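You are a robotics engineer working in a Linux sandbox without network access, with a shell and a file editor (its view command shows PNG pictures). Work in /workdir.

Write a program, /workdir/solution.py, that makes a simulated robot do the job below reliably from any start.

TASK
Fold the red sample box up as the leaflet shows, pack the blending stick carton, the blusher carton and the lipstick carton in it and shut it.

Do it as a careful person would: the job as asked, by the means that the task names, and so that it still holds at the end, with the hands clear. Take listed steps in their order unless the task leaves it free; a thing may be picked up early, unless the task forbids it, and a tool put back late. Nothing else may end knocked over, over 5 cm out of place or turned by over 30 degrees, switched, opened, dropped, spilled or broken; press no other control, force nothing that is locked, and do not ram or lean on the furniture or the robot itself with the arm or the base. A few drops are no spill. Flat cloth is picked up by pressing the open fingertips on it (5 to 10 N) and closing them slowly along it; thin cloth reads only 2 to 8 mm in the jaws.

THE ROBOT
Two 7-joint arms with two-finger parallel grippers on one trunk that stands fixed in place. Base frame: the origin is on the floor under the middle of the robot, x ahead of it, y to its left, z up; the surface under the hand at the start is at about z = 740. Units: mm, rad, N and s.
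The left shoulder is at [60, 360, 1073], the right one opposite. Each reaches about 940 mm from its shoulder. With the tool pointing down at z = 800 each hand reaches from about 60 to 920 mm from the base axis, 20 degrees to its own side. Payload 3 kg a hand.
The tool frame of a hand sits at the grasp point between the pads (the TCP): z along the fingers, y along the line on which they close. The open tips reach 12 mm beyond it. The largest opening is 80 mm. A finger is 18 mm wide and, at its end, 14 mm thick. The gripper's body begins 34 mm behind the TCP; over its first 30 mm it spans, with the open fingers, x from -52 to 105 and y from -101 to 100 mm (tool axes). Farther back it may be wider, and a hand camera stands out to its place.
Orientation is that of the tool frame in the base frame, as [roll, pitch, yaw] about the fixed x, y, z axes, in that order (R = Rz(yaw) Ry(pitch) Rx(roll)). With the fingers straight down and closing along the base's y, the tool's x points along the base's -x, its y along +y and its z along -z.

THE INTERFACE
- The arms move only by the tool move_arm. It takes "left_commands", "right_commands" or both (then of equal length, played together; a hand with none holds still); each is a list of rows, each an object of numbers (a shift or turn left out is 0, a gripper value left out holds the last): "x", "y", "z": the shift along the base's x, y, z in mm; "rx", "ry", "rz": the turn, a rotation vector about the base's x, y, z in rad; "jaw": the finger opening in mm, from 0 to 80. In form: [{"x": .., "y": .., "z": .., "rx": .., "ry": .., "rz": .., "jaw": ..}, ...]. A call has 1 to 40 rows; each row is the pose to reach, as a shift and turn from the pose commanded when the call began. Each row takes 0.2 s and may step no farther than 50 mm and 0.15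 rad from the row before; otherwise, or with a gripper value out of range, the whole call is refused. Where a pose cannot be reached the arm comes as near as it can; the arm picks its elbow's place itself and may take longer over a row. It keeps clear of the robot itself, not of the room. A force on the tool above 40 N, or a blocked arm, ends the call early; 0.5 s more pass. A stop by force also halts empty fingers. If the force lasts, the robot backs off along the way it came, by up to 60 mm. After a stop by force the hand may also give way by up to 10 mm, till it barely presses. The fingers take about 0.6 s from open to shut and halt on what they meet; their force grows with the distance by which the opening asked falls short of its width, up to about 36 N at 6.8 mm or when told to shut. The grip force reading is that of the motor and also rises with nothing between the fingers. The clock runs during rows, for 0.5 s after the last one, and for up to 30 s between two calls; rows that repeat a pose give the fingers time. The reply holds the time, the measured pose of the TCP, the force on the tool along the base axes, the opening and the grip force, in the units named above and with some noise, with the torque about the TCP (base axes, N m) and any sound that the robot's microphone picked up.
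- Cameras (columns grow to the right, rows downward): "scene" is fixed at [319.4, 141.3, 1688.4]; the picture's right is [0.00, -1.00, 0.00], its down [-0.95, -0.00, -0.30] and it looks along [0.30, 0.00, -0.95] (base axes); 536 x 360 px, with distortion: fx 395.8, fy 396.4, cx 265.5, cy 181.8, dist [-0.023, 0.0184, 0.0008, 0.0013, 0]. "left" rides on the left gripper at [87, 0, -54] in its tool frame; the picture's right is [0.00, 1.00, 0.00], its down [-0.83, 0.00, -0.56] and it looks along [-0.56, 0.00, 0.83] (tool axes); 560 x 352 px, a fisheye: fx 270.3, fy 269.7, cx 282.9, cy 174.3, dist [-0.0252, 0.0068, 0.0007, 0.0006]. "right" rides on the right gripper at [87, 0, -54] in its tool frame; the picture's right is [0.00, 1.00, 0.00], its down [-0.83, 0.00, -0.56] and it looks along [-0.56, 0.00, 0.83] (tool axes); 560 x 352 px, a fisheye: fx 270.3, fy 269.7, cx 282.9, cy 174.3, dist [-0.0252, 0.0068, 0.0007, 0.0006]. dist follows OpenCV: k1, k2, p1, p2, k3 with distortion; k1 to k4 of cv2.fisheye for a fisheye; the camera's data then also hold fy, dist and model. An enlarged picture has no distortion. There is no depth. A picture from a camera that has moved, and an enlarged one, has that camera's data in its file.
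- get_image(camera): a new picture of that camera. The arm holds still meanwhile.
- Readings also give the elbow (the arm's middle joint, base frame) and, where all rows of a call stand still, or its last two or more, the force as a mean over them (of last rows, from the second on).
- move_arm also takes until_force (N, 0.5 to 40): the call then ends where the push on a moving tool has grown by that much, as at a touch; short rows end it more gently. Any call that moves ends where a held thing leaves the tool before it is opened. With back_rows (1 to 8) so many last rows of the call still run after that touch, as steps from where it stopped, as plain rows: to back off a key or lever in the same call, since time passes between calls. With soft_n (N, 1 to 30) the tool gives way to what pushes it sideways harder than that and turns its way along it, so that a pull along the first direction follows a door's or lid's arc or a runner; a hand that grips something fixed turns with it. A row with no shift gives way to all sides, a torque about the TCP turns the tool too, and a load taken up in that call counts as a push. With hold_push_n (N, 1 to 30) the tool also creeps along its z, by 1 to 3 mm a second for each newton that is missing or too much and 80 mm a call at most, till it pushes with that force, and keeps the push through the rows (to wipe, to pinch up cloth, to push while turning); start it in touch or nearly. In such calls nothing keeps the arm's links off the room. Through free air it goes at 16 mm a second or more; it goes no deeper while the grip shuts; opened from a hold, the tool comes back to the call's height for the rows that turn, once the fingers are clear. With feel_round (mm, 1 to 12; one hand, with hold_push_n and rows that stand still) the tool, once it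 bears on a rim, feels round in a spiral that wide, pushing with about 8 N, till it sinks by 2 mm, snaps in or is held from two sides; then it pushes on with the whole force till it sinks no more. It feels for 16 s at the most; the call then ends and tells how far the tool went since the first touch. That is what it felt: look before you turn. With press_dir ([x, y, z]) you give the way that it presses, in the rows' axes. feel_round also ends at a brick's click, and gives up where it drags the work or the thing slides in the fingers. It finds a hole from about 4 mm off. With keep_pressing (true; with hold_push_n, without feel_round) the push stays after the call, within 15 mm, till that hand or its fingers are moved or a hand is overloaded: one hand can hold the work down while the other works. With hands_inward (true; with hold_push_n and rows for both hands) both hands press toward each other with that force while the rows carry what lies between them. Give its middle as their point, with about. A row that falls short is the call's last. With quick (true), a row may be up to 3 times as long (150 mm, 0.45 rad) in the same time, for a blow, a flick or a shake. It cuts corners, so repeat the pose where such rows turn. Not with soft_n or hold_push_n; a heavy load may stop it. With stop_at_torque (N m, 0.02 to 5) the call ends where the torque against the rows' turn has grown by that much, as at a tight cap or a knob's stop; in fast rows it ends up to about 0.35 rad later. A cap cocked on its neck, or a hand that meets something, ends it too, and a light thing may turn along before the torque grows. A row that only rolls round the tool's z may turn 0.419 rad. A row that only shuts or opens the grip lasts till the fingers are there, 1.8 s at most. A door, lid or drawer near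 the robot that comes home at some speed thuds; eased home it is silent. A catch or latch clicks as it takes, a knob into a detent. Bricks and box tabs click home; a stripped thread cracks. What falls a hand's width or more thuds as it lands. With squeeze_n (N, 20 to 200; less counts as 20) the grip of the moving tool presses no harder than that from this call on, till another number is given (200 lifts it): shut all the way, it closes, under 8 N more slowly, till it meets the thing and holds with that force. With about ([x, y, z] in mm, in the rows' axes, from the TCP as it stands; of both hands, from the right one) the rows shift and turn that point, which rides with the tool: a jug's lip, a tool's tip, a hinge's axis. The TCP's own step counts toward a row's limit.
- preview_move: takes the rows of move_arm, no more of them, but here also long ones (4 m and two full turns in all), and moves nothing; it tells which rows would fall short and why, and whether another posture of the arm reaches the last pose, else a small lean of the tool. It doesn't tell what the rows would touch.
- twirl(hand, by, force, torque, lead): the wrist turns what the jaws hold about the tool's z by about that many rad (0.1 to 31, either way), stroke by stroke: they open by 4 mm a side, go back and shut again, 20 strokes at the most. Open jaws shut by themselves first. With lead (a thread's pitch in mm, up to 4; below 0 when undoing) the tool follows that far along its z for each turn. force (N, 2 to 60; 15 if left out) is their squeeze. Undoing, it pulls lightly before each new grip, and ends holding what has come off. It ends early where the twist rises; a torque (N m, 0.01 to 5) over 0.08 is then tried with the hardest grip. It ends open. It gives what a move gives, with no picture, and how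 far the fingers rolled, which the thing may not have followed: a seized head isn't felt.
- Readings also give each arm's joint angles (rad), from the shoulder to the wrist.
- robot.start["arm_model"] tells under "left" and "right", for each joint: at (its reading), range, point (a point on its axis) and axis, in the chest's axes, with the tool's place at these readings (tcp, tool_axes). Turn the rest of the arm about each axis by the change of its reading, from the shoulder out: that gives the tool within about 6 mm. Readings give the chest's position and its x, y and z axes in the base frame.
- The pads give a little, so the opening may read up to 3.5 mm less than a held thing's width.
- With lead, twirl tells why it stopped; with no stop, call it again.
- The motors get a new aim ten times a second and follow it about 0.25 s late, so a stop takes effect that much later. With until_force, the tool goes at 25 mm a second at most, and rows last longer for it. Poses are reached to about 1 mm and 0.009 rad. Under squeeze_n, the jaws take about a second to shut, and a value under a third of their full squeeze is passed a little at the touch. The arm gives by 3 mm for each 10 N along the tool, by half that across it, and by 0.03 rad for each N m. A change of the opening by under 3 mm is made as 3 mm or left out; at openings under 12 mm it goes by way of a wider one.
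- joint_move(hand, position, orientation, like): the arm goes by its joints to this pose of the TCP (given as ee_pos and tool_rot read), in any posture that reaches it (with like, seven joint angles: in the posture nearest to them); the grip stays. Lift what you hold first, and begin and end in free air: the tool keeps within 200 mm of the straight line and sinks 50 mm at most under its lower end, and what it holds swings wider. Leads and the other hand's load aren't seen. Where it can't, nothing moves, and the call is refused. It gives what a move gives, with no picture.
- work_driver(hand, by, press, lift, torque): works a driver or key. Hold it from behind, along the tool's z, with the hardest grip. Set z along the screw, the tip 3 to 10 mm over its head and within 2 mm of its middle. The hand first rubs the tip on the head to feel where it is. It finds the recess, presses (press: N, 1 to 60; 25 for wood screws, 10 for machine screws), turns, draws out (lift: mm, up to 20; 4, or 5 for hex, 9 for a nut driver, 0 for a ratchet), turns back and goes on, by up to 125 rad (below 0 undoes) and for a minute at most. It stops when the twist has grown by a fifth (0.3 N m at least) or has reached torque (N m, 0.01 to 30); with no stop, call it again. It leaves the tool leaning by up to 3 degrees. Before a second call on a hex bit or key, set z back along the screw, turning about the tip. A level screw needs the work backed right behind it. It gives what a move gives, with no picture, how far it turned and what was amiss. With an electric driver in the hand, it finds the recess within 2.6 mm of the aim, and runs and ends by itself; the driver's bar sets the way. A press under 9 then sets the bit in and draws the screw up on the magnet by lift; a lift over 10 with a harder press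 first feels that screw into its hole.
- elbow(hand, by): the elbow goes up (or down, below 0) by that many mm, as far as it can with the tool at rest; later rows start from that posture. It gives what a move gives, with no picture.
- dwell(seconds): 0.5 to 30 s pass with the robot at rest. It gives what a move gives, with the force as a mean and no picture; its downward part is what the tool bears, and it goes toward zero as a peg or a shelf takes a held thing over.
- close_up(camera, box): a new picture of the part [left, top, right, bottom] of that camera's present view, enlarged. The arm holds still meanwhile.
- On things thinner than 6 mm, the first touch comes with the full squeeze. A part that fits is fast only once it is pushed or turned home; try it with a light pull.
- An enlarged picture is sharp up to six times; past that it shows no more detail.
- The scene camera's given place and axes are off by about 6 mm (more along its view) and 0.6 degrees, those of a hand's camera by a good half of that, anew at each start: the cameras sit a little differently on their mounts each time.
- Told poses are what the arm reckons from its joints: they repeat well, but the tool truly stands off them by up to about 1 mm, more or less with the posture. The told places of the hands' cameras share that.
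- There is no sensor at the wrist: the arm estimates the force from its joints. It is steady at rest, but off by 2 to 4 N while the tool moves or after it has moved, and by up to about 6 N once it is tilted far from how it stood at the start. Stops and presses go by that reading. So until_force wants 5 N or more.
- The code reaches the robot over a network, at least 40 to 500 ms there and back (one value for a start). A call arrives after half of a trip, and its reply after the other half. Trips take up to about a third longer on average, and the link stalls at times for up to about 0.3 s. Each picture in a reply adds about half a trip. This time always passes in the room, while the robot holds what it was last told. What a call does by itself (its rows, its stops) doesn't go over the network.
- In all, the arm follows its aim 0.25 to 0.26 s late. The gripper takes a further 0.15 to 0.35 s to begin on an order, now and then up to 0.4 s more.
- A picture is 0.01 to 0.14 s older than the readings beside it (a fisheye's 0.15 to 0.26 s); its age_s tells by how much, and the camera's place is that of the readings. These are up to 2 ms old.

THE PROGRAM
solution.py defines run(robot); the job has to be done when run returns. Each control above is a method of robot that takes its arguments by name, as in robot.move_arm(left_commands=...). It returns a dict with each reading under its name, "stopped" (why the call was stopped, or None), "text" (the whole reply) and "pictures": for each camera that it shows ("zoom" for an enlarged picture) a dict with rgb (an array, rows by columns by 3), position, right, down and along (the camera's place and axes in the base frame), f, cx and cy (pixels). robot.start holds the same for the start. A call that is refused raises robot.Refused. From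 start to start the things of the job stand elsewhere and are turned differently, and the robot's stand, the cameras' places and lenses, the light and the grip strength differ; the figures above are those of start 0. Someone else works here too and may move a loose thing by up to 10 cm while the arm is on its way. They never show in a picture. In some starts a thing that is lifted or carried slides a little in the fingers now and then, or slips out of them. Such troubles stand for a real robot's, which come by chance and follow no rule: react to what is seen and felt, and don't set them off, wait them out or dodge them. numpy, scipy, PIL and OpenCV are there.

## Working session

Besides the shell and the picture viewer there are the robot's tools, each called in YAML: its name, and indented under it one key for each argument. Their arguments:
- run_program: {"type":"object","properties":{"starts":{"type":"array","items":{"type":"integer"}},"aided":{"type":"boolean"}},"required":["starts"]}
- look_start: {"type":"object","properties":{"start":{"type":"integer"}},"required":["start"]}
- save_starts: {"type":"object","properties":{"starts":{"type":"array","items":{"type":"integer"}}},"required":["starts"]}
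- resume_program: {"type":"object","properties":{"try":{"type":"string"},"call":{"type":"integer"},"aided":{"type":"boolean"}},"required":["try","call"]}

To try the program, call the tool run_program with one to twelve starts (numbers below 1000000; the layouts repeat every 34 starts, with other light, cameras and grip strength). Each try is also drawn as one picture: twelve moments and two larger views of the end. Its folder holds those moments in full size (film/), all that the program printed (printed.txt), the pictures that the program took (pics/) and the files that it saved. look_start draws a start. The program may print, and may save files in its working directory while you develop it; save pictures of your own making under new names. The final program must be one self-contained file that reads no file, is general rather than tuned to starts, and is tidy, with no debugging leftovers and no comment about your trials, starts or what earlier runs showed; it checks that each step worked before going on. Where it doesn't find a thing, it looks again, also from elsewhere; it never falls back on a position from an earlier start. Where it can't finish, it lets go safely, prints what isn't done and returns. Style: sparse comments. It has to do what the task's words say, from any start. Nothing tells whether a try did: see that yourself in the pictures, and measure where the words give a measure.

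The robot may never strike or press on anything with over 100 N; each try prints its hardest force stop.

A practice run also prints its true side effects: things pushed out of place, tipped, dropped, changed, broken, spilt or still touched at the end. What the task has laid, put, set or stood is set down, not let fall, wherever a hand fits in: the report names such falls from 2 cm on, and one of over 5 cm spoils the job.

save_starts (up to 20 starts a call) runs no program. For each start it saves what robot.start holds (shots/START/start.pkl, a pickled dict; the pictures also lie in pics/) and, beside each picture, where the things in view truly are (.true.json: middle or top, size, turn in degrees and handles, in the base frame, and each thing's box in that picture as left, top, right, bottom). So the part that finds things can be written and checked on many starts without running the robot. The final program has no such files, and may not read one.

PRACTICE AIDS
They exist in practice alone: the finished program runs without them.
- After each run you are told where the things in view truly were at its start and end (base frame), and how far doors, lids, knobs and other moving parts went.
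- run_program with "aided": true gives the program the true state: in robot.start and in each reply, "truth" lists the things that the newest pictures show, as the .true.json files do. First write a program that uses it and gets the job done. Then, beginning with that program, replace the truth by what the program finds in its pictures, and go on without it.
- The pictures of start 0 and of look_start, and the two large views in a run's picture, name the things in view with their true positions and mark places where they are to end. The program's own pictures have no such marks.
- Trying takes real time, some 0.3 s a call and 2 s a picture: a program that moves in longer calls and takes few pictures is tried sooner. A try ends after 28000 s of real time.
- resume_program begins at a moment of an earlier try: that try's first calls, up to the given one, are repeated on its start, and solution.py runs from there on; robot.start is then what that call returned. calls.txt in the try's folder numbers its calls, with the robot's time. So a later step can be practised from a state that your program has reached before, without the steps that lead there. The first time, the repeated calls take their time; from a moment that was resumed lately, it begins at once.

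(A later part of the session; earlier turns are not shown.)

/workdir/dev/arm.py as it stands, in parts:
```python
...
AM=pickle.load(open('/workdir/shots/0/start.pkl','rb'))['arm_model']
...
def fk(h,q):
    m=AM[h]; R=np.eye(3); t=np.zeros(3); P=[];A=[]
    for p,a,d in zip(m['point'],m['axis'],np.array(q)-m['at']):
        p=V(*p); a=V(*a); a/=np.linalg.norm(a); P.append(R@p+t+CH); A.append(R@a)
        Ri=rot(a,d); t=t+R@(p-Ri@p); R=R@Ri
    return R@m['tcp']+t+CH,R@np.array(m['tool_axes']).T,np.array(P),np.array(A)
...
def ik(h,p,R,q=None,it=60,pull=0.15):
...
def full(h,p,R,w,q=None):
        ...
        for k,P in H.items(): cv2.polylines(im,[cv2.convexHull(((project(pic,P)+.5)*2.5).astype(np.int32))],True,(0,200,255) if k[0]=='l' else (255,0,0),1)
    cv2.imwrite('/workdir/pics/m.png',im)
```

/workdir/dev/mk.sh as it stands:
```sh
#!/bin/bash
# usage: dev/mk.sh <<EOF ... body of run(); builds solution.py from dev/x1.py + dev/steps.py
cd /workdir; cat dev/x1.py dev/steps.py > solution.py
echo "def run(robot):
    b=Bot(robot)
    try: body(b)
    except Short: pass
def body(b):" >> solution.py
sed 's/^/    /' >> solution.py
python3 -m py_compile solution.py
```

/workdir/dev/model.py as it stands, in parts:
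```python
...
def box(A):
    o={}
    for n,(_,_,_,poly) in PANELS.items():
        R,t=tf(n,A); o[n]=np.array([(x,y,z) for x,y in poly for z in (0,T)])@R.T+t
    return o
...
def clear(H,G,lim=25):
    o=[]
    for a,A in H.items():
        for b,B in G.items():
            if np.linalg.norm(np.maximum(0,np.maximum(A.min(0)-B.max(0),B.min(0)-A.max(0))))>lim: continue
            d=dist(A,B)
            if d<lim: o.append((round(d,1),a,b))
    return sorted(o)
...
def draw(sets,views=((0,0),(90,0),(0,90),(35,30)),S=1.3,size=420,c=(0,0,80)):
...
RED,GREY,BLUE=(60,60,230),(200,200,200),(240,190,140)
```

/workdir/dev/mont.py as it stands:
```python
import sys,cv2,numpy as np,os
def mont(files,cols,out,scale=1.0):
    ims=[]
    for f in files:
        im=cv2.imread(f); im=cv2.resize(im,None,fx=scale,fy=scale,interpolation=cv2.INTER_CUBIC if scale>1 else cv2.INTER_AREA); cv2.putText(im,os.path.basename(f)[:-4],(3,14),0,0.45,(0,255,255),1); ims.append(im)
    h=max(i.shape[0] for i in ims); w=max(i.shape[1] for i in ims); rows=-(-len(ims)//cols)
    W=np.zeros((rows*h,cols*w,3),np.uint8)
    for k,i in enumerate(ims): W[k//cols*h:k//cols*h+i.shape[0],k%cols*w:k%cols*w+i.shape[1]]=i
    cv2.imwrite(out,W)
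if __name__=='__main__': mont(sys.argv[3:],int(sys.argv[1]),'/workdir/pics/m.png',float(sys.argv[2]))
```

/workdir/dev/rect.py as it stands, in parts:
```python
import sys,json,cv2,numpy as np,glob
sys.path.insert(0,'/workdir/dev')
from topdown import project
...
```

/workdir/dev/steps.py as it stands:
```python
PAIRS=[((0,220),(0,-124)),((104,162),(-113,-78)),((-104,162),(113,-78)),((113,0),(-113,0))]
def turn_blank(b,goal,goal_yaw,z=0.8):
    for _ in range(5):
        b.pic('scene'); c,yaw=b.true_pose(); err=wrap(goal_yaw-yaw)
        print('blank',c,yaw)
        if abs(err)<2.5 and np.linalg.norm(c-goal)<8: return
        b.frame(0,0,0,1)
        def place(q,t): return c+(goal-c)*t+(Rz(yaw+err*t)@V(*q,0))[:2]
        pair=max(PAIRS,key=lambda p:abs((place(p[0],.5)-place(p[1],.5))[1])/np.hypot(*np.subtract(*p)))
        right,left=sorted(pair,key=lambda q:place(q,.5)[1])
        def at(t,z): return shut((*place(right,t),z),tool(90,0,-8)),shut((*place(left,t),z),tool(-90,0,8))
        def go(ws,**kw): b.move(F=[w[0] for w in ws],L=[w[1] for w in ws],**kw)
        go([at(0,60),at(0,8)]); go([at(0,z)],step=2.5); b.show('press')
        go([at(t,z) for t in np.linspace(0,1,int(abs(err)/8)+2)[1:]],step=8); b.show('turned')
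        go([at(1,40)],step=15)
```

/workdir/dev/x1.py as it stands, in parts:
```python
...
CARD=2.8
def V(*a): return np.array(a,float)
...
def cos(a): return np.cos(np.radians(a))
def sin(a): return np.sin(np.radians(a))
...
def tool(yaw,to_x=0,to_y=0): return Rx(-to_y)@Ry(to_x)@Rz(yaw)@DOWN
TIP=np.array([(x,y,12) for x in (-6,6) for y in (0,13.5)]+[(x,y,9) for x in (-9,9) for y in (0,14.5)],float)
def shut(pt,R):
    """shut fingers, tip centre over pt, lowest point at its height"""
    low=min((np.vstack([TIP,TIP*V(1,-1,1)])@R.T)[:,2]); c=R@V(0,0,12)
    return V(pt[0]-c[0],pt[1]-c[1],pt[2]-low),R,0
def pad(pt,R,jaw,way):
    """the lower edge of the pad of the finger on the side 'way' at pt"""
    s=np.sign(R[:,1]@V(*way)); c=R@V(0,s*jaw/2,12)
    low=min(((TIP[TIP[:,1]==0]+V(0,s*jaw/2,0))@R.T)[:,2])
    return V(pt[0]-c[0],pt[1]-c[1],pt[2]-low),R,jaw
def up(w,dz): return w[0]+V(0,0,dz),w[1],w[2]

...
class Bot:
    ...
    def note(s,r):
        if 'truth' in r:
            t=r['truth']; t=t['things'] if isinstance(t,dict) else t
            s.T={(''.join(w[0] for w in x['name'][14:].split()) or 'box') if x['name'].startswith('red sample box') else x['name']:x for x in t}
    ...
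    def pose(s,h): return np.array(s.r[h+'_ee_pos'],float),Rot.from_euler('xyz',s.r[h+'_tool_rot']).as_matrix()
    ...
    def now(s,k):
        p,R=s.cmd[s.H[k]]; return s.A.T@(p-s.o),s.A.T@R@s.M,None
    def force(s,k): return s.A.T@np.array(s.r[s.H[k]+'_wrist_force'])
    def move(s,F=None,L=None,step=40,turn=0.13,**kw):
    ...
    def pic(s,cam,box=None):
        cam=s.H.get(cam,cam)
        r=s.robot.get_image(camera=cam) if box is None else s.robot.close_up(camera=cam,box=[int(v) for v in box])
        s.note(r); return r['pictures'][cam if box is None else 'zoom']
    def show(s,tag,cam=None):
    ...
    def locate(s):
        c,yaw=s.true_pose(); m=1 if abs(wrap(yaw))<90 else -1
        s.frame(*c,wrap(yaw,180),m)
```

```bash
cd /workdir
cat > dev/chk.py <<'EOF'
import sys; sys.path.insert(0,'/workdir/dev')
from arm import *
from x1 import tool,shut,pad,up,cos,sin
def chk(F=None,L=None,A={},x0=(500,570,650),y0=-20,tag='',pic=False,skip=('f+tip','f-tip')):
    for x in x0:
        o=V(x,y0,740); Hs={}; s=f'{tag} x0={x}'
        for k,h,w in (('F','right',F),('L','left',L)):
            if w is None: continue
            H,r=full(h,w[0]+o,w[1],w[2]); Hs[k]={n:P-o for n,P in H.items()}
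            low=min((P[:,2].min(),n) for n,P in Hs[k].items() if n[0]!='f')
            s+=f' | {k} ik{r[1]:.0f}/{r[2]:.0f} m{r[3]:.2f} low{low[0]:.0f}{low[1]}'
            if x==x0[0]: s+=' box'+str([c for c in clear({n:P for n,P in Hs[k].items() if n not in skip},box(A),8)][:3]).replace("'",'').replace(' ','')
        if len(Hs)==2: s+=' | arms'+str(clear(Hs['F'],Hs['L'],40)[:2]).replace("'",'').replace(' ','')
        print(s)
        if pic and x==x0[0]: cv2.imwrite('/workdir/pics/m.png',draw([(box(A),RED)]+[(H,c) for H,c in zip(Hs.values(),(GREY,BLUE))],S=pic if pic is not True else 1.0))
EOF
cat > /tmp/a.py <<'EOF'
from chk import *
for ly,hy,hx in ((0,28,0),(8,28,0),(8,28,15),(15,28,15)):
    chk(L=pad((135,15,0),tool(-90,2.7,ly),60,(1,0,0)),F=shut((-10,-12,2.8),tool(90,-hx,-hy)),tag=f'far {ly} {hy} {hx}')
    chk(L=pad((-135,15,0),tool(-90,-2.7,ly),60,(-1,0,0)),F=shut((10,-12,2.8),tool(90,hx,-hy)),tag=f'near {ly} {hy} {hx}')
EOF
cd dev; python3 -c "exec(open('/tmp/a.py').read())"
```

```text
far 0 28 0 x0=500 | F ik0/0 m0.58 low10cam box[(1.2,f+,base),(1.2,f-,base),(6.9,cam,iw)] | L ik0/0 m0.91 low43body box[(3.4,f-,base),(7.4,f+,rs)] | arms[(0.0,l5a,l5a),(0.0,l5a,l5b)]
far 0 28 0 x0=570 | F ik0/0 m0.83 low10cam | L ik0/0 m0.75 low43body | arms[(0.0,l5a,l5a),(0.0,l5a,l5b)]
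far 0 28 0 x0=650 | F ik0/0 m0.92 low10cam | L ik0/0 m0.38 low43body | arms[(0.0,l5a,l5a),(0.0,l5a,l5b)]
near 0 28 0 x0=500 | F ik0/0 m0.65 low10cam box[(1.2,f+,base),(1.2,f-,base),(6.9,cam,iw)] | L ik0/0 m0.65 low43body box[(3.4,f+,base),(7.4,f-,ls)] | arms[(0.0,l5a,l6b),(0.0,l5b,l6b)]
near 0 28 0 x0=570 | F ik0/0 m0.88 low10cam | L ik0/0 m0.82 low43body | arms[(0.0,l5a,l6b),(0.0,l5b,l6b)]
near 0 28 0 x0=650 | F ik0/0 m0.88 low10cam | L ik0/0 m1.00 low43body | arms[(0.0,l5a,l6b),(0.0,l5b,l6b)]
far 8 28 0 x0=500 | F ik0/0 m0.58 low10cam box[(1.2,f+,base),(1.2,f-,base),(6.9,cam,iw)] | L ik0/0 m0.93 low40body box[(2.9,f-,base),(7.4,f+,rs)] | arms[(0.0,l5a,l5a),(0.0,l5a,l5b)]
far 8 28 0 x0=570 | F ik0/0 m0.83 low10cam | L ik0/0 m0.78 low40body | arms[(0.0,l5a,l5a),(0.0,l5a,l5b)]
far 8 28 0 x0=650 | F ik0/0 m0.92 low10cam | L ik0/0 m0.49 low40body | arms[(0.0,l5a,l5a),(0.0,l5a,l5b)]
near 8 28 0 x0=500 | F ik0/0 m0.65 low10cam box[(1.2,f+,base),(1.2,f-,base),(6.9,cam,iw)] | L ik0/0 m0.60 low40body box[(2.9,f+,base),(7.4,f-,ls)] | arms[(0.0,l5a,l6b),(0.0,l5b,l6b)]
near 8 28 0 x0=570 | F ik0/0 m0.88 low10cam | L ik0/0 m0.74 low40body | arms[(0.0,l5a,l6b),(4.7,l5b,l6b)]
near 8 28 0 x0=650 | F ik0/0 m0.88 low10cam | L ik0/0 m0.88 low40body | arms[(0.0,l5a,l6b),(0.0,l5b,l6b)]
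far 8 28 15 x0=500 | F ik0/0 m0.75 low8cam box[(0.9,f+,base),(5.1,cam,iw),(5.8,f-,base)] | L ik0/0 m0.93 low40body box[(2.9,f-,base),(7.4,f+,rs)] | arms[(0.0,l5a,l5a),(0.0,l5a,l5b)]
far 8 28 15 x0=570 | F ik0/0 m0.32 low8cam | L ik0/0 m0.78 low40body | arms[(19.2,l6b,l5a),(21.2,l7,l5a)]
far 8 28 15 x0=650 | F ik0/0 m0.51 low8cam | L ik0/0 m0.49 low40body | arms[(19.1,l6b,l5a),(21.1,l7,l5a)]
near 8 28 15 x0=500 | F ik0/0 m0.96 low8cam box[(0.9,f-,base),(5.1,cam,iw),(5.8,f+,base)] | L ik0/0 m0.60 low40body box[(2.9,f+,base),(7.4,f-,ls)] | arms[(21.7,body,body),(25.3,f+,body)]
near 8 28 15 x0=570 | F ik0/0 m0.97 low8cam | L ik0/0 m0.74 low40body | arms[(21.7,body,body),(25.3,f+,body)]
near 8 28 15 x0=650 | F ik0/0 m0.80 low8cam | L ik0/0 m0.88 low40body | arms[(21.7,body,body),(25.3,f+,body)]
far 15 28 15 x0=500 | F ik0/0 m0.75 low8cam box[(0.9,f+,base),(5.1,cam,iw),(5.8,f-,base)] | L ik0/0 m0.94 low32cam box[(2.4,f-,base),(7.4,f+,rs)] | arms[(0.0,l5a,l5a),(0.0,l5a,l5b)]
far 15 28 15 x0=570 | F ik0/0 m0.32 low8cam | L ik0/0 m0.80 low32cam | arms[(29.5,body,body),(32.0,f-,body)]
far 15 28 15 x0=650 | F ik0/0 m0.51 low8cam | L ik0/0 m0.53 low32cam | arms[(29.5,body,body),(32.0,f-,body)]
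near 15 28 15 x0=500 | F ik0/0 m0.96 low8cam box[(0.9,f-,base),(5.1,cam,iw),(5.8,f+,base)] | L ik0/0 m0.50 low32cam box[(2.4,f+,base),(7.4,f-,ls)] | arms[(29.5,body,body),(32.0,f+,body)]
near 15 28 15 x0=570 | F ik0/0 m0.97 low8cam | L ik0/0 m0.64 low32cam | arms[(29.5,body,body),(32.0,f+,body)]
near 15 28 15 x0=650 | F ik0/0 m0.80 low8cam | L ik0/0 m0.80 low32cam | arms[(29.5,body,body),(32.0,f+,body)]
```

```bash
cd /workdir/dev; cat >> arm.py <<'EOF'
EOF
cat > /tmp/a.py <<'EOF'
from chk import *
print(np.array(AM['left']['range']).round(2).tolist(),np.array(AM['right']['range']).round(2).tolist())
def family(h,p,R,q):
    lo,hi=np.array(AM[h]['range']).T; out=[]
    for sg in (1,-1):
        qq=q.copy(); prev=None
        for i in range(60):
            t,Rt,P,A=fk(h,qq); J=np.vstack([np.cross(A,t-P).T/300,A.T]); n=np.linalg.svd(J)[2][-1]
            n=n*(np.sign(n@prev) if prev is not None else sg*np.sign(n[2])); prev=n
            qq=ik(h,p,R,qq+0.08*n,it=5,pull=0)[0]; m=np.minimum(qq-lo,hi-qq).min()
            if m<0.05: break
            out.append((sg*(i+1),qq.copy(),m))
    return sorted(out,key=lambda t:t[0])
for h,w in (('left',pad((135,15,0),tool(-90,2.7,8),60,(1,0,0))),('right',shut((-10,-12,2.8),tool(90,0,-25)))):
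    p=w[0]+V(540,-20,740); H,r=full(h,p,w[1],w[2]); print(h,r[0].round(2))
    for i,q,m in family(h,p,w[1],r[0])[::6]:
        t,R,P,A=fk(h,q); print(i,q.round(2),round(m,2),'elbow',P[3].round(),'bar',(A[5]*(-1 if h=='left' else 1)).round(2))
EOF
python3 -c "exec(open('/tmp/a.py').read())"; grep -o 'elbow[^]]*]' ../runs/017_start30/calls.txt | tail -2
```

```text
[[-2.86, 2.86], [-1.73, 1.73], [-2.86, 2.86], [0.1, 3.04], [-2.86, 2.86], [-0.58, 3.12], [-3.65, 2.08]] [[-2.86, 2.86], [-1.73, 1.73], [-2.86, 2.86], [0.1, 3.04], [-2.86, 2.86], [-0.58, 3.12], [-3.65, 2.08]]
left [ 0.5   0.88  0.04  1.61  0.2   0.64 -1.2 ]
-35 [ 1.44  1.68 -1.43  1.52  1.81  1.49 -1.69] 0.05 elbow [ 183.   61. 1028.] bar [ 0.12 -0.98  0.13]
-29 [ 1.37  1.44 -1.2   1.51  1.54  1.28 -1.71] 0.29 elbow [ 198.   64. 1086.] bar [ 0.13 -0.98  0.13]
-23 [ 1.26  1.22 -0.95  1.52  1.28  1.07 -1.68] 0.51 elbow [ 221.   83. 1136.] bar [ 0.11 -0.99  0.13]
-17 [ 1.09  1.06 -0.69  1.54  1.01  0.9  -1.61] 0.67 elbow [ 247.  112. 1173.] bar [ 0.03 -0.99  0.14]
-11 [ 0.9   0.95 -0.43  1.57  0.73  0.77 -1.49] 0.78 elbow [ 274.  146. 1197.] bar [-0.08 -0.99  0.14]
-5 [ 0.68  0.89 -0.17  1.59  0.45  0.68 -1.35] 0.84 elbow [ 299.  183. 1209.] bar [-0.22 -0.96  0.15]
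2 [ 0.43  0.88  0.12  1.61  0.09  0.63 -1.14] 0.85 elbow [ 325.  227. 1211.] bar [-0.41 -0.9   0.15]
8 [ 0.22  0.92  0.35  1.61 -0.22  0.64 -0.96] 0.81 elbow [ 345.  266. 1203.] bar [-0.57 -0.81  0.14]
14 [ 0.03  1.    0.58  1.59 -0.53  0.7  -0.79] 0.72 elbow [ 362.  306. 1184.] bar [-0.71 -0.7   0.13]
20 [-0.14  1.14  0.81  1.56 -0.84  0.81 -0.64] 0.59 elbow [ 376.  344. 1154.] bar [-0.8  -0.58  0.12]
26 [-0.28  1.32  1.04  1.53 -1.13  0.97 -0.53] 0.41 elbow [ 384.  378. 1112.] bar [-0.86 -0.5   0.11]
32 [-0.37  1.54  1.27  1.52 -1.41  1.17 -0.48] 0.19 elbow [ 384.  402. 1058.] bar [-0.89 -0.45  0.11]
right [ 0.17  0.67  0.43  2.17  0.74  0.18 -1.81]
-45 [ 1.8   1.65 -1.35  2.14  2.17  1.59 -1.96] 0.07 elbow [  66.  -36. 1028.] bar [0.38 0.84 0.39]
-39 [ 1.71  1.35 -1.22  2.11  1.97  1.34 -2.07] 0.38 elbow [  94.  -38. 1115.] bar [0.48 0.8  0.37]
-33 [ 1.56  1.07 -1.04  2.1   1.8   1.09 -2.14] 0.65 elbow [ 133.  -63. 1187.] bar [0.54 0.76 0.36]
-27 [ 1.36  0.85 -0.81  2.09  1.63  0.85 -2.17] 0.87 elbow [ 176. -103. 1238.] bar [0.57 0.75 0.35]
-21 [ 1.1   0.71 -0.52  2.09  1.48  0.65 -2.17] 0.95 elbow [ 214. -146. 1266.] bar [0.56 0.75 0.35]
-15 [ 0.82  0.64 -0.22  2.1   1.32  0.49 -2.13] 0.94 elbow [ 246. -187. 1279.] bar [0.53 0.77 0.36]
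-9 [ 0.54  0.62  0.07  2.12  1.14  0.35 -2.05] 0.92 elbow [ 273. -226. 1282.] bar [0.47 0.8  0.37]
-3 [ 0.28  0.65  0.33  2.15  0.9   0.23 -1.91] 0.81 elbow [ 296. -265. 1278.] bar [0.33 0.85 0.4 ]
4 [ 0.06  0.7   0.52  2.2   0.52  0.14 -1.64] 0.71 elbow [ 315. -304. 1269.] bar [0.07 0.9  0.42]
10 [-0.07  0.75  0.59  2.22  0.16  0.11 -1.37] 0.68 elbow [ 327. -332. 1259.] bar [-0.2   0.89  0.41]
16 [-0.17  0.8   0.64  2.22 -0.21  0.11 -1.09] 0.68 elbow [ 336. -357. 1247.] bar [-0.47  0.8   0.37]
22 [-0.27  0.86  0.69  2.19 -0.57  0.15 -0.81] 0.72 elbow [ 345. -385. 1230.] bar [-0.69  0.66  0.31]
28 [-0.4   0.97  0.79  2.15 -0.92  0.24 -0.56] 0.76 elbow [ 353. -420. 1205.] bar [-0.85  0.48  0.23]
34 [-0.55  1.14  0.94  2.11 -1.23  0.41 -0.39] 0.59 elbow [ 356. -465. 1162.] bar [-0.92  0.35  0.16]
40 [-0.7   1.37  1.1   2.09 -1.48  0.65 -0.32] 0.35 elbow [ 350. -509. 1098.] bar [-0.95  0.28  0.13]
46 [-0.82  1.66  1.24  2.09 -1.68  0.91 -0.32] 0.07 elbow [ 330. -536. 1019.] bar [-0.95  0.29  0.13]
```

```bash
cd /workdir; cat >> dev/x1.py <<'EOF'
    def posture(s,k,w,like):
        h=s.H[k]; p,R=s.o+s.A@w[0],s.A@w[1]@s.M
        s.r=s.robot.joint_move(hand=h,position=p.tolist(),orientation=Rot.from_matrix(R).as_euler('xyz').tolist(),like=like); s.note(s.r); s.cmd[h]=(p,R)
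    def joints(s): print('   q',*[k+str(np.round(s.r[s.H[k]+'_joint angles'],2).tolist()).replace(' ','') for k in 'FL'])
def touching(pt,normal,R):
    """shut fingers whose tip just touches, at pt, the face with that outward normal"""
    pts=np.vstack([TIP,TIP*V(1,-1,1)])@R.T; c=R@V(0,0,12)
    return V(*pt)-c+normal*(c@normal-min(pts@normal)),R,0
EOF
cat >> dev/steps.py <<'EOF'

def hold(b,k,pt,R,depth=5):
    b.move(**{k:[shut((*pt,60),R),shut((*pt,8),R)]}); b.move(**{k:[shut((*pt,CARD-depth),R)]},step=2.5)
def side_up(b,s,peak=132):
    R=tool(-90,2.7*s,12); way=(s,0,0)
    def at(x,z): return pad((s*x,15,z),R,56,way)
    b.move(L=[at(141,60),at(141,6)]); b.move(L=[at(141,0),at(135,0),at(128,0)],step=2); b.show('push')
    b.move(L=[at(91.5+37*cos(a),.6+40*sin(a)) for a in range(5,56,5)],step=2); b.show('55','L')
    b.move(L=[at(93,33)]+[at(91.5+33*cos(a)+1.4*sin(a),1.4+33*sin(a)-1.4*cos(a)) for a in np.linspace(100,peak,4)],step=4); b.show('peak')
    b.move(L=[at(100,36),at(120,40),at(120,70)],step=15); b.show('rest')
def ear_in(b,k,s,f,side,R,peak=172):
    """s: which side; f: -1 front, 1 back"""
    u=V(s*cos(side),0,sin(side)); n=V(-s*sin(side),0,cos(side)); y=V(0,f,0)
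    def at(e,r=36):
        d=y*cos(e)+n*sin(e); m=y*sin(e)-n*cos(e)
        return touching(V(s*91.5,f*53.2,1.4)+18*u+r*d+1.4*m,m,R)
    w=at(0); w=(w[0]+V(s*22,0,0),R,0)
    b.move(**{k:[up(w,60),w]}); b.move(**{k:[at(e) for e in np.linspace(0,peak,14)]},step=6); b.show('ear peak',k)
    b.move(**{k:[at(e) for e in np.linspace(peak,60,6)]+[up(at(60),55)]},step=15); b.show('ear rest')
OUT=[-0.45,1.0,0.85,2.0,-1.0,0.4,-0.55]
EOF
dev/mk.sh <<'EOF'
b.pic('scene'); b.locate()
Rh=tool(90,0,-25)
b.posture('F',shut((-10,-100,80),Rh),OUT); b.posture('L',shut((100,100,80),tool(-90,0,12)),OUT); b.joints()
hold(b,'F',(-10,-14),Rh); side_up(b,1); b.joints()
b.move(F=[up(b.now('F'),10)],step=5); b.move(L=[shut((0,100,80),tool(-90,0,12))]); b.move(L=[shut((-110,100,80),tool(-90,0,12))])
b.locate(); hold(b,'F',(10,-14),Rh); side_up(b,-1); b.joints(); b.pic('scene')
EOF
```

```text
(no output)
```

resume_program:
  try: "017_start30"
  call: 27
  aided: true

```text
start 30: the program ran to its end; ended at 96 s after 23 calls; force stops 0; side effects: sample box is still touched; picture: runs/018_start30/film.png
truly, at the start (base frame, mm): red sample box middle [597.0, -58.0, 741.0], turned -93.0 degrees; blending stick carton middle [604.0, 255.0, 750.0], turned -19.0 degrees; red sample box inside top [599.0, -58.0, 743.0], turned -93.0 degrees; blusher carton middle [673.0, -306.0, 749.0], turned -168.0 degrees; lipstick carton middle [579.0, -345.0, 751.0], turned 42.0 degrees; red sample box left front ear middle [523.0, 59.0, 741.0], turned to -0.0 degrees (shut 90.0, open 0.0); red sample box left side middle [603.0, 55.0, 741.0], turned to 0.0 degrees (shut 90.0, open 0.0); gold applicator head middle [607.0, 344.0, 762.0], turned -78.0 degrees; red sample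 box right front ear middle [511.0, -167.0, 741.0], turned to -0.0 degrees (shut 90.0, open 0.0); red sample box left back ear middle [680.0, 51.0, 741.0], turned to 0.0 degrees (shut 90.0, open 0.0); red sample box right side middle [592.0, -171.0, 741.0], turned to 0.0 degrees (shut 90.0, open 0.0); gold applicator head middle [688.0, 347.0, 762.0], turned -96.0 degrees; gold applicator head middle [605.0, 408.0, 762.0], turned -91.0 degrees; red sample box front wall middle [519.0, -54.0, 741.0], turned to -0.0 degrees (shut 90.0, open 0.0); red sample box wall top middle [494.0, -53.0, 741.0], turned to -0.0 degrees (shut 90.0, open 0.0); red sample box left lid wing middle [756.0, 36.0, 741.0], turned to 0.0 degrees (shut 90.0, open 0.0)
truly, at the end (base frame, mm): red sample box middle [573.0, -19.0, 741.0], turned -1.0 degrees; blending stick carton middle [560.0, 279.0, 750.0], turned -52.0 degrees; red sample box inside top [573.0, -17.0, 743.0], turned -1.0 degrees; blusher carton middle [673.0, -306.0, 749.0], turned -168.0 degrees; lipstick carton middle [579.0, -345.0, 751.0], turned 42.0 degrees; red sample box front wall middle [571.0, -97.0, 742.0], turned to 0.0 degrees (shut 90.0, open 0.0); red sample box left side middle [460.0, -16.0, 741.0], turned to 0.0 degrees (shut 90.0, open 0.0); red sample box wall top middle [571.0, -122.0, 742.0], turned to -0.1 degrees (shut 90.0, open 0.0); red sample box back wall middle [575.0, 59.0, 741.0], turned to 0.0 degrees (shut 90.0, open 0.0); red sample box left back ear middle [462.0, 61.0, 742.0], turned to 0.1 degrees (shut 90.0, open 0.0); red sample box right side middle [686.0, -21.0, 745.0], turned to 9.8 degrees (shut 90.0, open 0.0); red sample box inner wall middle [570.0, -147.0, 742.0], turned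 to 0.1 degrees (shut 90.0, open 0.0); red sample box right front ear middle [684.0, -102.0, 745.0], turned to 0.0 degrees (shut 90.0, open 0.0); red sample box left front ear middle [458.0, -97.0, 742.0], turned to 0.1 degrees (shut 90.0, open 0.0); red sample box right back ear middle [687.0, 56.0, 745.0], turned to 0.1 degrees (shut 90.0, open 0.0); red sample box left lid wing middle [474.0, 137.0, 742.0], turned to 0.1 degrees (shut 90.0, open 0.0)
truly, parts that move: red sample box left front ear turns from 90 (shut) to 0 (open) degrees: -0 at the start, -0 to 0.1 on the way, 0.1 at the end; red sample box left side turns from 90 (shut) to 0 (open) degrees: 0 at the start, 0 to 0 on the way, 0 at the end; red sample box right front ear turns from 90 (shut) to 0 (open) degrees: -0 at the start, -0 to 0.1 on the way, 0 at the end; red sample box left back ear turns from 90 (shut) to 0 (open) degrees: 0 at the start, 0 to 0.1 on the way, 0.1 at the end; red sample box right side turns from 90 (shut) to 0 (open) degrees: 0 at the start, 0 to 9.8 on the way, 9.8 at the end; red sample box front wall turns from 90 (shut) to 0 (open) degrees: -0 at the start, -0 to 0.1 on the way, 0 at the end; red sample box wall top turns from 90 (shut) to 0 (open) degrees: -0 at the start, -0.1 to -0 on the way, -0.1 at the end; red sample box left lid wing turns from 90 (shut) to 0 (open) degrees: 0 at the start, -0.2 to 0.1 on the way, 0.1 at the end
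   q F[-0.75,0.83,1.02,2.27,-0.68,0.39,-0.85] L[-0.39,0.96,0.9,1.74,-0.74,0.78,-0.81]
[push] F:e[0,1,6]F[-4,0,14] L:e[4,1,2]F[11,2,0]  box[0,1,1] -1 t0
[55] F:e[0,1,6]F[-5,0,15] rs=10 box[-1,1,1] -1 t0
[peak] F:e[0,1,6]F[-4,0,14] L:e[0,0,0]F[1,0,-1] rs=10 box[0,1,1] -1 t0
[rest] F:e[0,1,6]F[-4,0,14] L:e[-1,0,0]F[1,0,1] rs=10 box[0,1,1] -1 t0
   q F[-0.36,0.96,0.76,2.08,-0.75,0.25,-0.7] L[-0.19,1.04,0.88,1.57,-0.7,0.86,-0.75]
[push] F:e[2,0,6]F[2,-1,13] L:e[-4,-1,2]F[-8,2,4] rs=10 box[2,0,1] -1 t0
[55] F:e[3,0,6]F[3,1,13] rs=10 box[3,0,1] -1 t0
[peak] F:e[2,0,6]F[3,1,13] L:e[0,0,0]F[0,1,0] rs=10 box[3,0,1] -1 t0
[rest] F:e[2,0,6]F[3,1,12] L:e[-1,0,0]F[1,1,1] rs=10 box[3,0,1] -1 t0
   q F[-0.36,1.0,0.78,2.02,-0.75,0.29,-0.72] L[-0.28,0.67,0.88,2.26,-0.9,0.43,-0.32]
```

```bash
cd /workdir; dev/mk.sh <<'EOF'
b.pic('scene'); b.locate()
Rh=tool(90,0,-28)
b.posture('F',shut((-10,-100,80),Rh),OUT); b.posture('L',shut((100,100,80),tool(-90,0,0)),OUT)
for s,push in ((-1,7),(1,4)):
    b.locate(); hold(b,'F',(-10*s,-20),Rh,6.5)
    R=tool(-90,2.3*s,0); way=(s,0,0); n='rs' if s>0 else 'ls'
    def at(x,z): return pad((s*x,15,z),R,76,way)
    b.move(L=[at(141,70)]); b.move(L=[at(141,6)]); b.pic('L')
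    def rep(t):
        p,Rm=b.pose('left'); q=b.A.T@(p+Rm@V(0,np.sign(R[:,1]@V(*way))*38,12)-b.o); a=b.T[n]['now']
        print(t,'pad %.1f %.1f'%(q[0]*s,q[2]),'edge %.1f %.1f'%(91.5+43.2*cos(a)+1.4*sin(a),1.4+43.2*sin(a)-1.4*cos(a)),a,b.force('L').round(1),'tilt %.1f'%np.degrees((b.A.T@Rm)[0,2]*-s))
    b.move(L=[at(141,1)],step=2); rep('z1'); b.move(L=[at(141,-0.5)],step=2); rep('z-.5')
    b.move(L=[at(134.7-push,-0.5)],step=2); rep('push')
    r=43.2-push
    for a in (3,6,10,15,20,25,32,40,55):
        b.move(L=[at(91.5+r*cos(a),41*sin(a))],step=2); rep(a)
    b.move(L=[at(140,35),at(140,70)],step=15); rep('rest')
    b.move(F=[up(b.now('F'),10)],step=5)
EOF
```

```text
(no output)
```

resume_program:
  try: "017_start30"
  call: 27
  aided: true

```text
start 30: the program ran to its end; ended at 101 s after 41 calls; force stops 0; side effects: none; picture: runs/019_start30/film.png
truly, at the start (base frame, mm): red sample box middle [597.0, -58.0, 741.0], turned -93.0 degrees; blending stick carton middle [604.0, 255.0, 750.0], turned -19.0 degrees; red sample box inside top [599.0, -58.0, 743.0], turned -93.0 degrees; blusher carton middle [673.0, -306.0, 749.0], turned -168.0 degrees; lipstick carton middle [579.0, -345.0, 751.0], turned 42.0 degrees; red sample box left front ear middle [523.0, 59.0, 741.0], turned to -0.0 degrees (shut 90.0, open 0.0); red sample box left side middle [603.0, 55.0, 741.0], turned to 0.0 degrees (shut 90.0, open 0.0); gold applicator head middle [607.0, 344.0, 762.0], turned -78.0 degrees; red sample box right front ear middle [511.0, -167.0, 741.0], turned to -0.0 degrees (shut 90.0, open 0.0); red sample box left back ear middle [680.0, 51.0, 741.0], turned to 0.0 degrees (shut 90.0, open 0.0); red sample box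 right side middle [592.0, -171.0, 741.0], turned to 0.0 degrees (shut 90.0, open 0.0); gold applicator head middle [688.0, 347.0, 762.0], turned -96.0 degrees; gold applicator head middle [605.0, 408.0, 762.0], turned -91.0 degrees; red sample box front wall middle [519.0, -54.0, 741.0], turned to -0.0 degrees (shut 90.0, open 0.0); red sample box wall top middle [494.0, -53.0, 741.0], turned to -0.0 degrees (shut 90.0, open 0.0); red sample box left lid wing middle [756.0, 36.0, 741.0], turned to 0.0 degrees (shut 90.0, open 0.0)
truly, at the end (base frame, mm): red sample box middle [570.0, -14.0, 741.0], turned -2.0 degrees; red sample box inside top [570.0, -12.0, 743.0], turned -2.0 degrees; blusher carton middle [673.0, -306.0, 749.0], turned -168.0 degrees; lipstick carton middle [579.0, -345.0, 751.0], turned 42.0 degrees; red sample box front wall middle [567.0, -92.0, 742.0], turned to 0.0 degrees (shut 90.0, open 0.0); red sample box wall top middle [566.0, -117.0, 742.0], turned to -0.0 degrees (shut 90.0, open 0.0); red sample box right side middle [683.0, -17.0, 742.0], turned to 0.4 degrees (shut 90.0, open 0.0); red sample box right back ear middle [685.0, 60.0, 742.0], turned to 0.2 degrees (shut 90.0, open 0.0); red sample box inner wall middle [565.0, -141.0, 742.0], turned to 0.1 degrees (shut 90.0, open 0.0); red sample box back wall middle [572.0, 65.0, 742.0], turned to 0.0 degrees (shut 90.0, open 0.0); red sample box left side middle [457.0, -10.0, 742.0], turned to 0.2 degrees (shut 90.0, open 0.0); red sample box left front ear middle [454.0, -90.0, 742.0], turned to 0.0 degrees (shut 90.0, open 0.0); red sample box right front ear middle [680.0, -98.0, 742.0], turned to 0.0 degrees (shut 90.0, open 0.0); red sample box left back ear middle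 [460.0, 68.0, 742.0], turned to 0.2 degrees (shut 90.0, open 0.0); red sample box right lid wing middle [677.0, 137.0, 742.0], turned to 0.4 degrees (shut 90.0, open 0.0); red sample box lid middle [575.0, 138.0, 742.0], turned to -0.0 degrees (shut 90.0, open 0.0)
truly, parts that move: red sample box left front ear turns from 90 (shut) to 0 (open) degrees: -0 at the start, -0 to 0.1 on the way, 0 at the end; red sample box left side turns from 90 (shut) to 0 (open) degrees: 0 at the start, 0 to 0.2 on the way, 0.2 at the end; red sample box right front ear turns from 90 (shut) to 0 (open) degrees: -0 at the start, -0 to 0.1 on the way, 0 at the end; red sample box left back ear turns from 90 (shut) to 0 (open) degrees: 0 at the start, 0 to 0.2 on the way, 0.2 at the end; red sample box right side turns from 90 (shut) to 0 (open) degrees: 0 at the start, 0 to 0.4 on the way, 0.4 at the end; red sample box front wall turns from 90 (shut) to 0 (open) degrees: -0 at the start, -0.1 to 0.1 on the way, 0 at the end; red sample box wall top turns from 90 (shut) to 0 (open) degrees: -0 at the start, -0.1 to -0 on the way, -0 at the end; red sample box left lid wing turns from 90 (shut) to 0 (open) degrees: 0 at the start, 0 to 0.1 on the way, 0.1 at the end
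z1 pad 141.6 0.9 edge 134.7 0.0 0.0 [ 0.4  2.  -0.8] tilt 2.4
z-.5 pad 141.4 0.1 edge 134.7 0.0 0.0 [1.2 0.1 0.3] tilt 2.5
push pad 134.5 -0.7 edge 134.7 0.0 0.0 [-16.9   4.1   3.3] tilt 3.4
3 pad 134.3 -0.5 edge 134.7 0.0 0.0 [-17.3   3.3  -0.9] tilt 3.3
6 pad 133.5 1.5 edge 134.7 0.0 0.0 [-14.8   2.9  -3.2] tilt 3.2
10 pad 133.2 2.8 edge 134.7 0.0 0.0 [-14.    2.4  -5.7] tilt 3.0
15 pad 133.2 5.2 edge 134.7 0.0 0.0 [-13.3  -0.2  -7. ] tilt 2.9
20 pad 132.6 7.8 edge 134.7 0.0 0.0 [-16.2   1.8  -8.8] tilt 2.9
25 pad 132.2 12.4 edge 134.7 0.0 0.0 [-17.3   1.6  -6.8] tilt 2.6
32 pad 131.8 15.1 edge 134.7 0.0 0.0 [-19.   -1.1 -10.4] tilt 1.7
40 pad 130.4 18.0 edge 134.7 0.0 0.0 [-19.4  -0.9 -14.1] tilt 1.2
55 pad 126.7 23.1 edge 134.7 0.0 0.0 [-26.8  -0.3 -17.6] tilt 0.7
rest pad 140.7 69.5 edge 134.7 0.1 0.1 [ 0.3 -0.9  0.2] tilt 2.4
z1 pad 141.4 1.9 edge 134.7 0.3 0.4 [3.9 0.9 1.5] tilt 2.6
z-.5 pad 141.7 1.1 edge 134.7 0.3 0.4 [1.4 0.9 4.2] tilt 2.3
push pad 136.5 2.3 edge 134.7 0.3 0.4 [17.3 -2.   1.2] tilt 3.4
3 pad 135.4 2.9 edge 134.7 0.3 0.4 [18.3 -1.5 -1.5] tilt 3.5
6 pad 134.8 3.8 edge 134.7 0.3 0.4 [18.8 -0.1 -3. ] tilt 3.5
10 pad 133.6 4.6 edge 134.7 0.3 0.4 [17.7 -0.2 -6.1] tilt 3.5
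15 pad 132.8 6.0 edge 134.7 0.3 0.4 [17.4  1.  -9.5] tilt 3.6
20 pad 131.7 7.5 edge 134.7 0.3 0.4 [ 18.5  -0.6 -12.5] tilt 3.6
25 pad 130.7 10.6 edge 134.7 0.3 0.4 [ 19.9  -0.  -12.7] tilt 3.6
32 pad 126.4 20.4 edge 134.7 0.3 0.4 [ 1.4  2.4 -0.2] tilt 3.3
40 pad 120.9 24.8 edge 134.7 0.3 0.4 [ 2.1  3.2 -1.3] tilt 2.4
55 pad 113.5 33.8 edge 134.7 0.3 0.4 [ 0.7 -0.3 -0.1] tilt 2.4
rest pad 139.5 69.7 edge 134.7 0.3 0.4 [ 1.   0.1 -1.5] tilt 2.4
```

```bash
cd /workdir; ls runs/019_start30/film runs/019_start30/pics | tr '\n' ' '; python3 dev/mont.py 3 1.0 $(ls runs/019_start30/film/*.png | tail -6)
```

```text
runs/019_start30/film: 00_51s.png 01_52s.png 02_58s.png 03_63s.png 04_69s.png 05_74s.png 06_74s.png 07_80s.png 08_86s.png 09_91s.png 10_96s.png 11_101s.png  runs/019_start30/pics: 036_scene.json 036_scene.png 044_left.json 044_left.png 067_left.json 067_left.png 
```

View /workdir/pics/m.png

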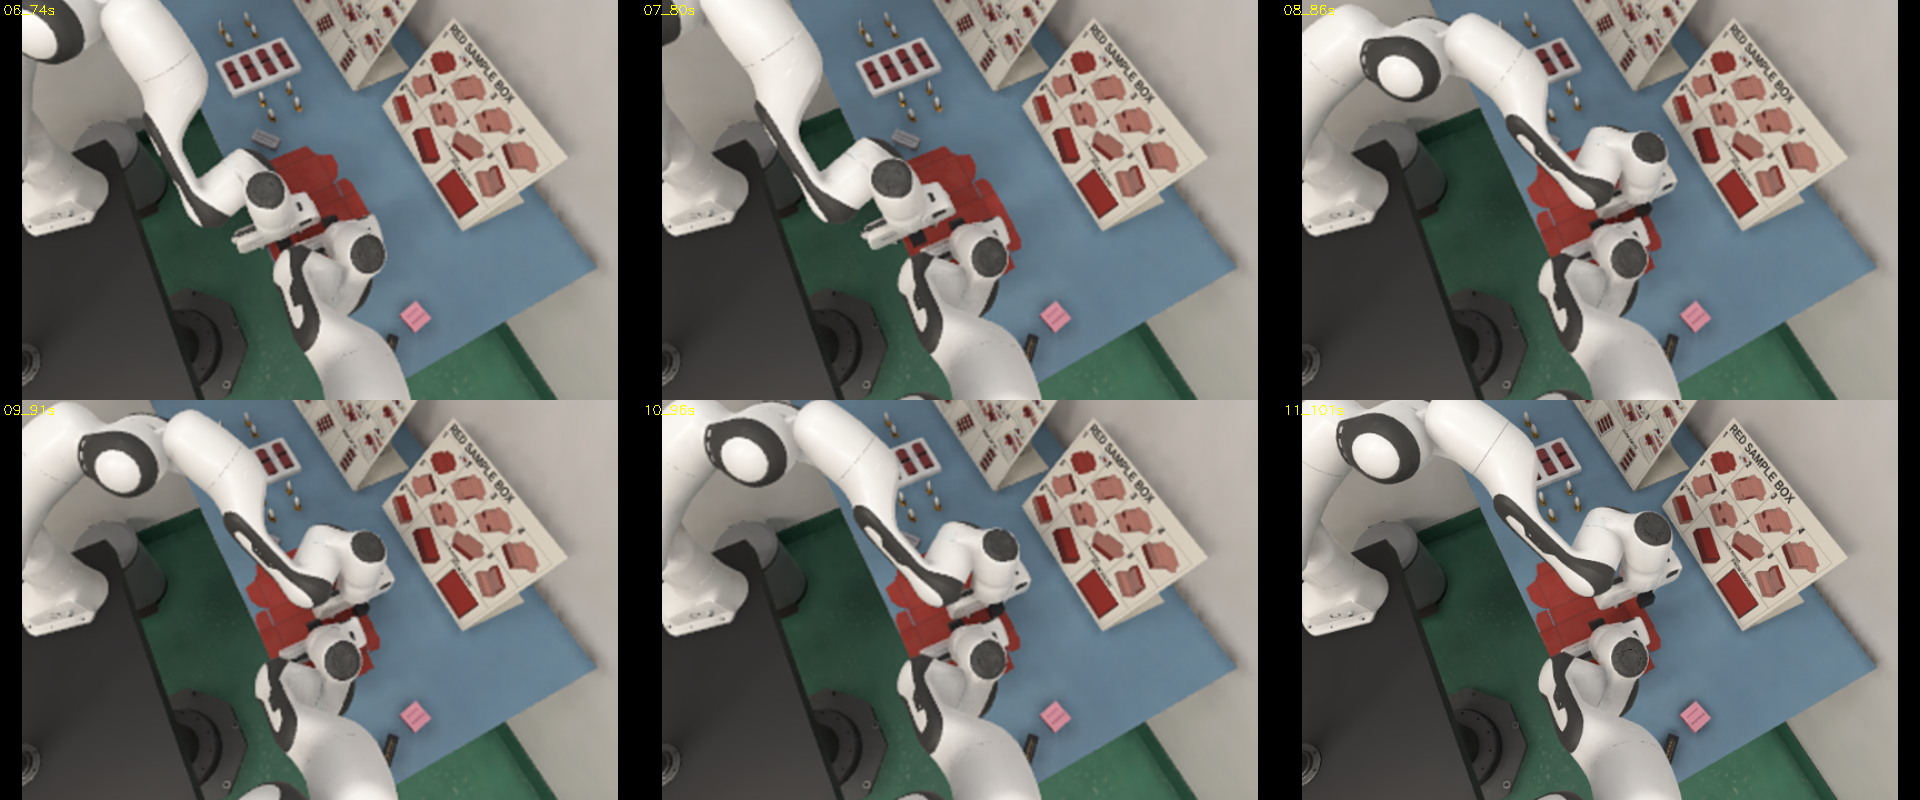

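```bash
cd /workdir; cat runs/019_start30/calls.txt | tail -42 | head -24 | tr '\n' ';'; dev/mk.sh <<'EOF'
b.pic('left'); b.pic('right'); b.locate(); b.show('x'); print(b.T['box'], b.T['ls'],b.T['rs'])
EOF
```

```text
27 52.1 s move_arm;28 52.2 s get_image;29 54.6 s joint_move;30 56.3 s joint_move;31 57.9 s move_arm;32 59.5 s move_arm;33 61.2 s move_arm;34 62.2 s move_arm;35 62.2 s get_image;36 63.5 s move_arm;37 64.2 s move_arm;38 66.2 s move_arm;39 67.1 s move_arm;40 68.1 s move_arm;41 69.1 s move_arm;42 70.0 s move_arm;43 71.0 s move_arm;44 72.0 s move_arm;45 73.1 s move_arm;46 74.3 s move_arm;47 76.1 s move_arm;48 77.6 s move_arm;49 78.6 s move_arm;50 79.9 s move_arm;
```

resume_program:
  try: "019_start30"
  call: 46
  aided: true

```text
start 30: the program ran to its end; ended at 75 s after 2 calls; force stops 0; side effects: none; picture: runs/020_start30/film.png
truly, at the start (base frame, mm): red sample box middle [597.0, -58.0, 741.0], turned -93.0 degrees; blending stick carton middle [604.0, 255.0, 750.0], turned -19.0 degrees; red sample box inside top [599.0, -58.0, 743.0], turned -93.0 degrees; blusher carton middle [673.0, -306.0, 749.0], turned -168.0 degrees; lipstick carton middle [579.0, -345.0, 751.0], turned 42.0 degrees; red sample box left front ear middle [523.0, 59.0, 741.0], turned to -0.0 degrees (shut 90.0, open 0.0); red sample box left side middle [603.0, 55.0, 741.0], turned to 0.0 degrees (shut 90.0, open 0.0); gold applicator head middle [607.0, 344.0, 762.0], turned -78.0 degrees; red sample box right front ear middle [511.0, -167.0, 741.0], turned to -0.0 degrees (shut 90.0, open 0.0); red sample box left back ear middle [680.0, 51.0, 741.0], turned to 0.0 degrees (shut 90.0, open 0.0); red sample box right side middle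 [592.0, -171.0, 741.0], turned to 0.0 degrees (shut 90.0, open 0.0); gold applicator head middle [688.0, 347.0, 762.0], turned -96.0 degrees; gold applicator head middle [605.0, 408.0, 762.0], turned -91.0 degrees; red sample box front wall middle [519.0, -54.0, 741.0], turned to -0.0 degrees (shut 90.0, open 0.0); red sample box wall top middle [494.0, -53.0, 741.0], turned to -0.0 degrees (shut 90.0, open 0.0); red sample box left lid wing middle [756.0, 36.0, 741.0], turned to 0.0 degrees (shut 90.0, open 0.0)
truly, at the end (base frame, mm): red sample box middle [575.0, -17.0, 741.0], turned -2.0 degrees; blending stick carton middle [560.0, 279.0, 750.0], turned -52.0 degrees; red sample box inside top [575.0, -15.0, 743.0], turned -2.0 degrees; blusher carton middle [673.0, -306.0, 749.0], turned -168.0 degrees; lipstick carton middle [579.0, -345.0, 751.0], turned 42.0 degrees; red sample box left side middle [462.0, -13.0, 742.0], turned to 0.0 degrees (shut 90.0, open 0.0); red sample box front wall middle [573.0, -95.0, 742.0], turned to 0.0 degrees (shut 90.0, open 0.0); red sample box left back ear middle [465.0, 65.0, 742.0], turned to 0.0 degrees (shut 90.0, open 0.0); red sample box wall top middle [572.0, -120.0, 742.0], turned to -0.0 degrees (shut 90.0, open 0.0); red sample box left front ear middle [460.0, -93.0, 742.0], turned to 0.1 degrees (shut 90.0, open 0.0); red sample box inner wall middle [571.0, -144.0, 742.0], turned to 0.1 degrees (shut 90.0, open 0.0); red sample box right side middle [688.0, -21.0, 742.0], turned to 0.2 degrees (shut 90.0, open 0.0); red sample box back wall middle [578.0, 62.0, 741.0], turned to -0.0 degrees (shut 90.0, open 0.0); red sample box right front ear middle [686.0, -101.0, 742.0], turned to 0.0 degrees (shut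 90.0, open 0.0); red sample box left lid wing middle [478.0, 140.0, 742.0], turned to 0.1 degrees (shut 90.0, open 0.0); red sample box right back ear middle [691.0, 57.0, 742.0], turned to 0.1 degrees (shut 90.0, open 0.0)
truly, parts that move: red sample box left front ear turns from 90 (shut) to 0 (open) degrees: -0 at the start, -0 to 0.1 on the way, 0.1 at the end; red sample box left side turns from 90 (shut) to 0 (open) degrees: 0 at the start, 0 to 0 on the way, 0 at the end; red sample box right front ear turns from 90 (shut) to 0 (open) degrees: -0 at the start, -0 to 0.1 on the way, 0 at the end; red sample box left back ear turns from 90 (shut) to 0 (open) degrees: 0 at the start, 0 to 0 on the way, 0 at the end; red sample box right side turns from 90 (shut) to 0 (open) degrees: 0 at the start, 0 to 0.2 on the way, 0.2 at the end; red sample box front wall turns from 90 (shut) to 0 (open) degrees: -0 at the start, -0.1 to -0 on the way, 0 at the end; red sample box wall top turns from 90 (shut) to 0 (open) degrees: -0 at the start, -0.1 to -0 on the way, -0 at the end; red sample box left lid wing turns from 90 (shut) to 0 (open) degrees: 0 at the start, 0 to 0.1 on the way, 0.1 at the end
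[x] F:e[0,0,0]F[22,1,13] L:e[0,0,0]F[-19,-1,-14]  box[0,0,1] -2 t0
{'name': 'red sample box', 'centre': [575.0, -17.0, 741.0], 'size': [183.0, 113.0, 3.0], 'yaw': -2.0, 'tilt': 0, 'foot_top_z': [740.0, 743.0]} {'name': 'red sample box left side', 'centre': [462.0, -13.0, 742.0], 'moves': 'turns', 'axis': [0.03, 1.0, 0.0], 'pivot': [484.0, -14.0, 741.0], 'now': 0.0, 'shut_open': [90.0, 0.0]} {'name': 'red sample box right side', 'centre': [688.0, -21.0, 742.0], 'moves': 'turns', 'axis': [-0.03, -1.0, 0.0], 'pivot': [667.0, -20.0, 741.0], 'now': 0.2, 'shut_open': [90.0, 0.0]}
```

```bash
cd /workdir; ls runs/020_start30/pics; python3 dev/mont.py 3 1.15 runs/020_start30/pics/*left.png runs/020_start30/pics/*right.png runs/020_start30/film/11*.png
```

```text
060_left.json
060_left.png
061_right.json
061_right.png
```

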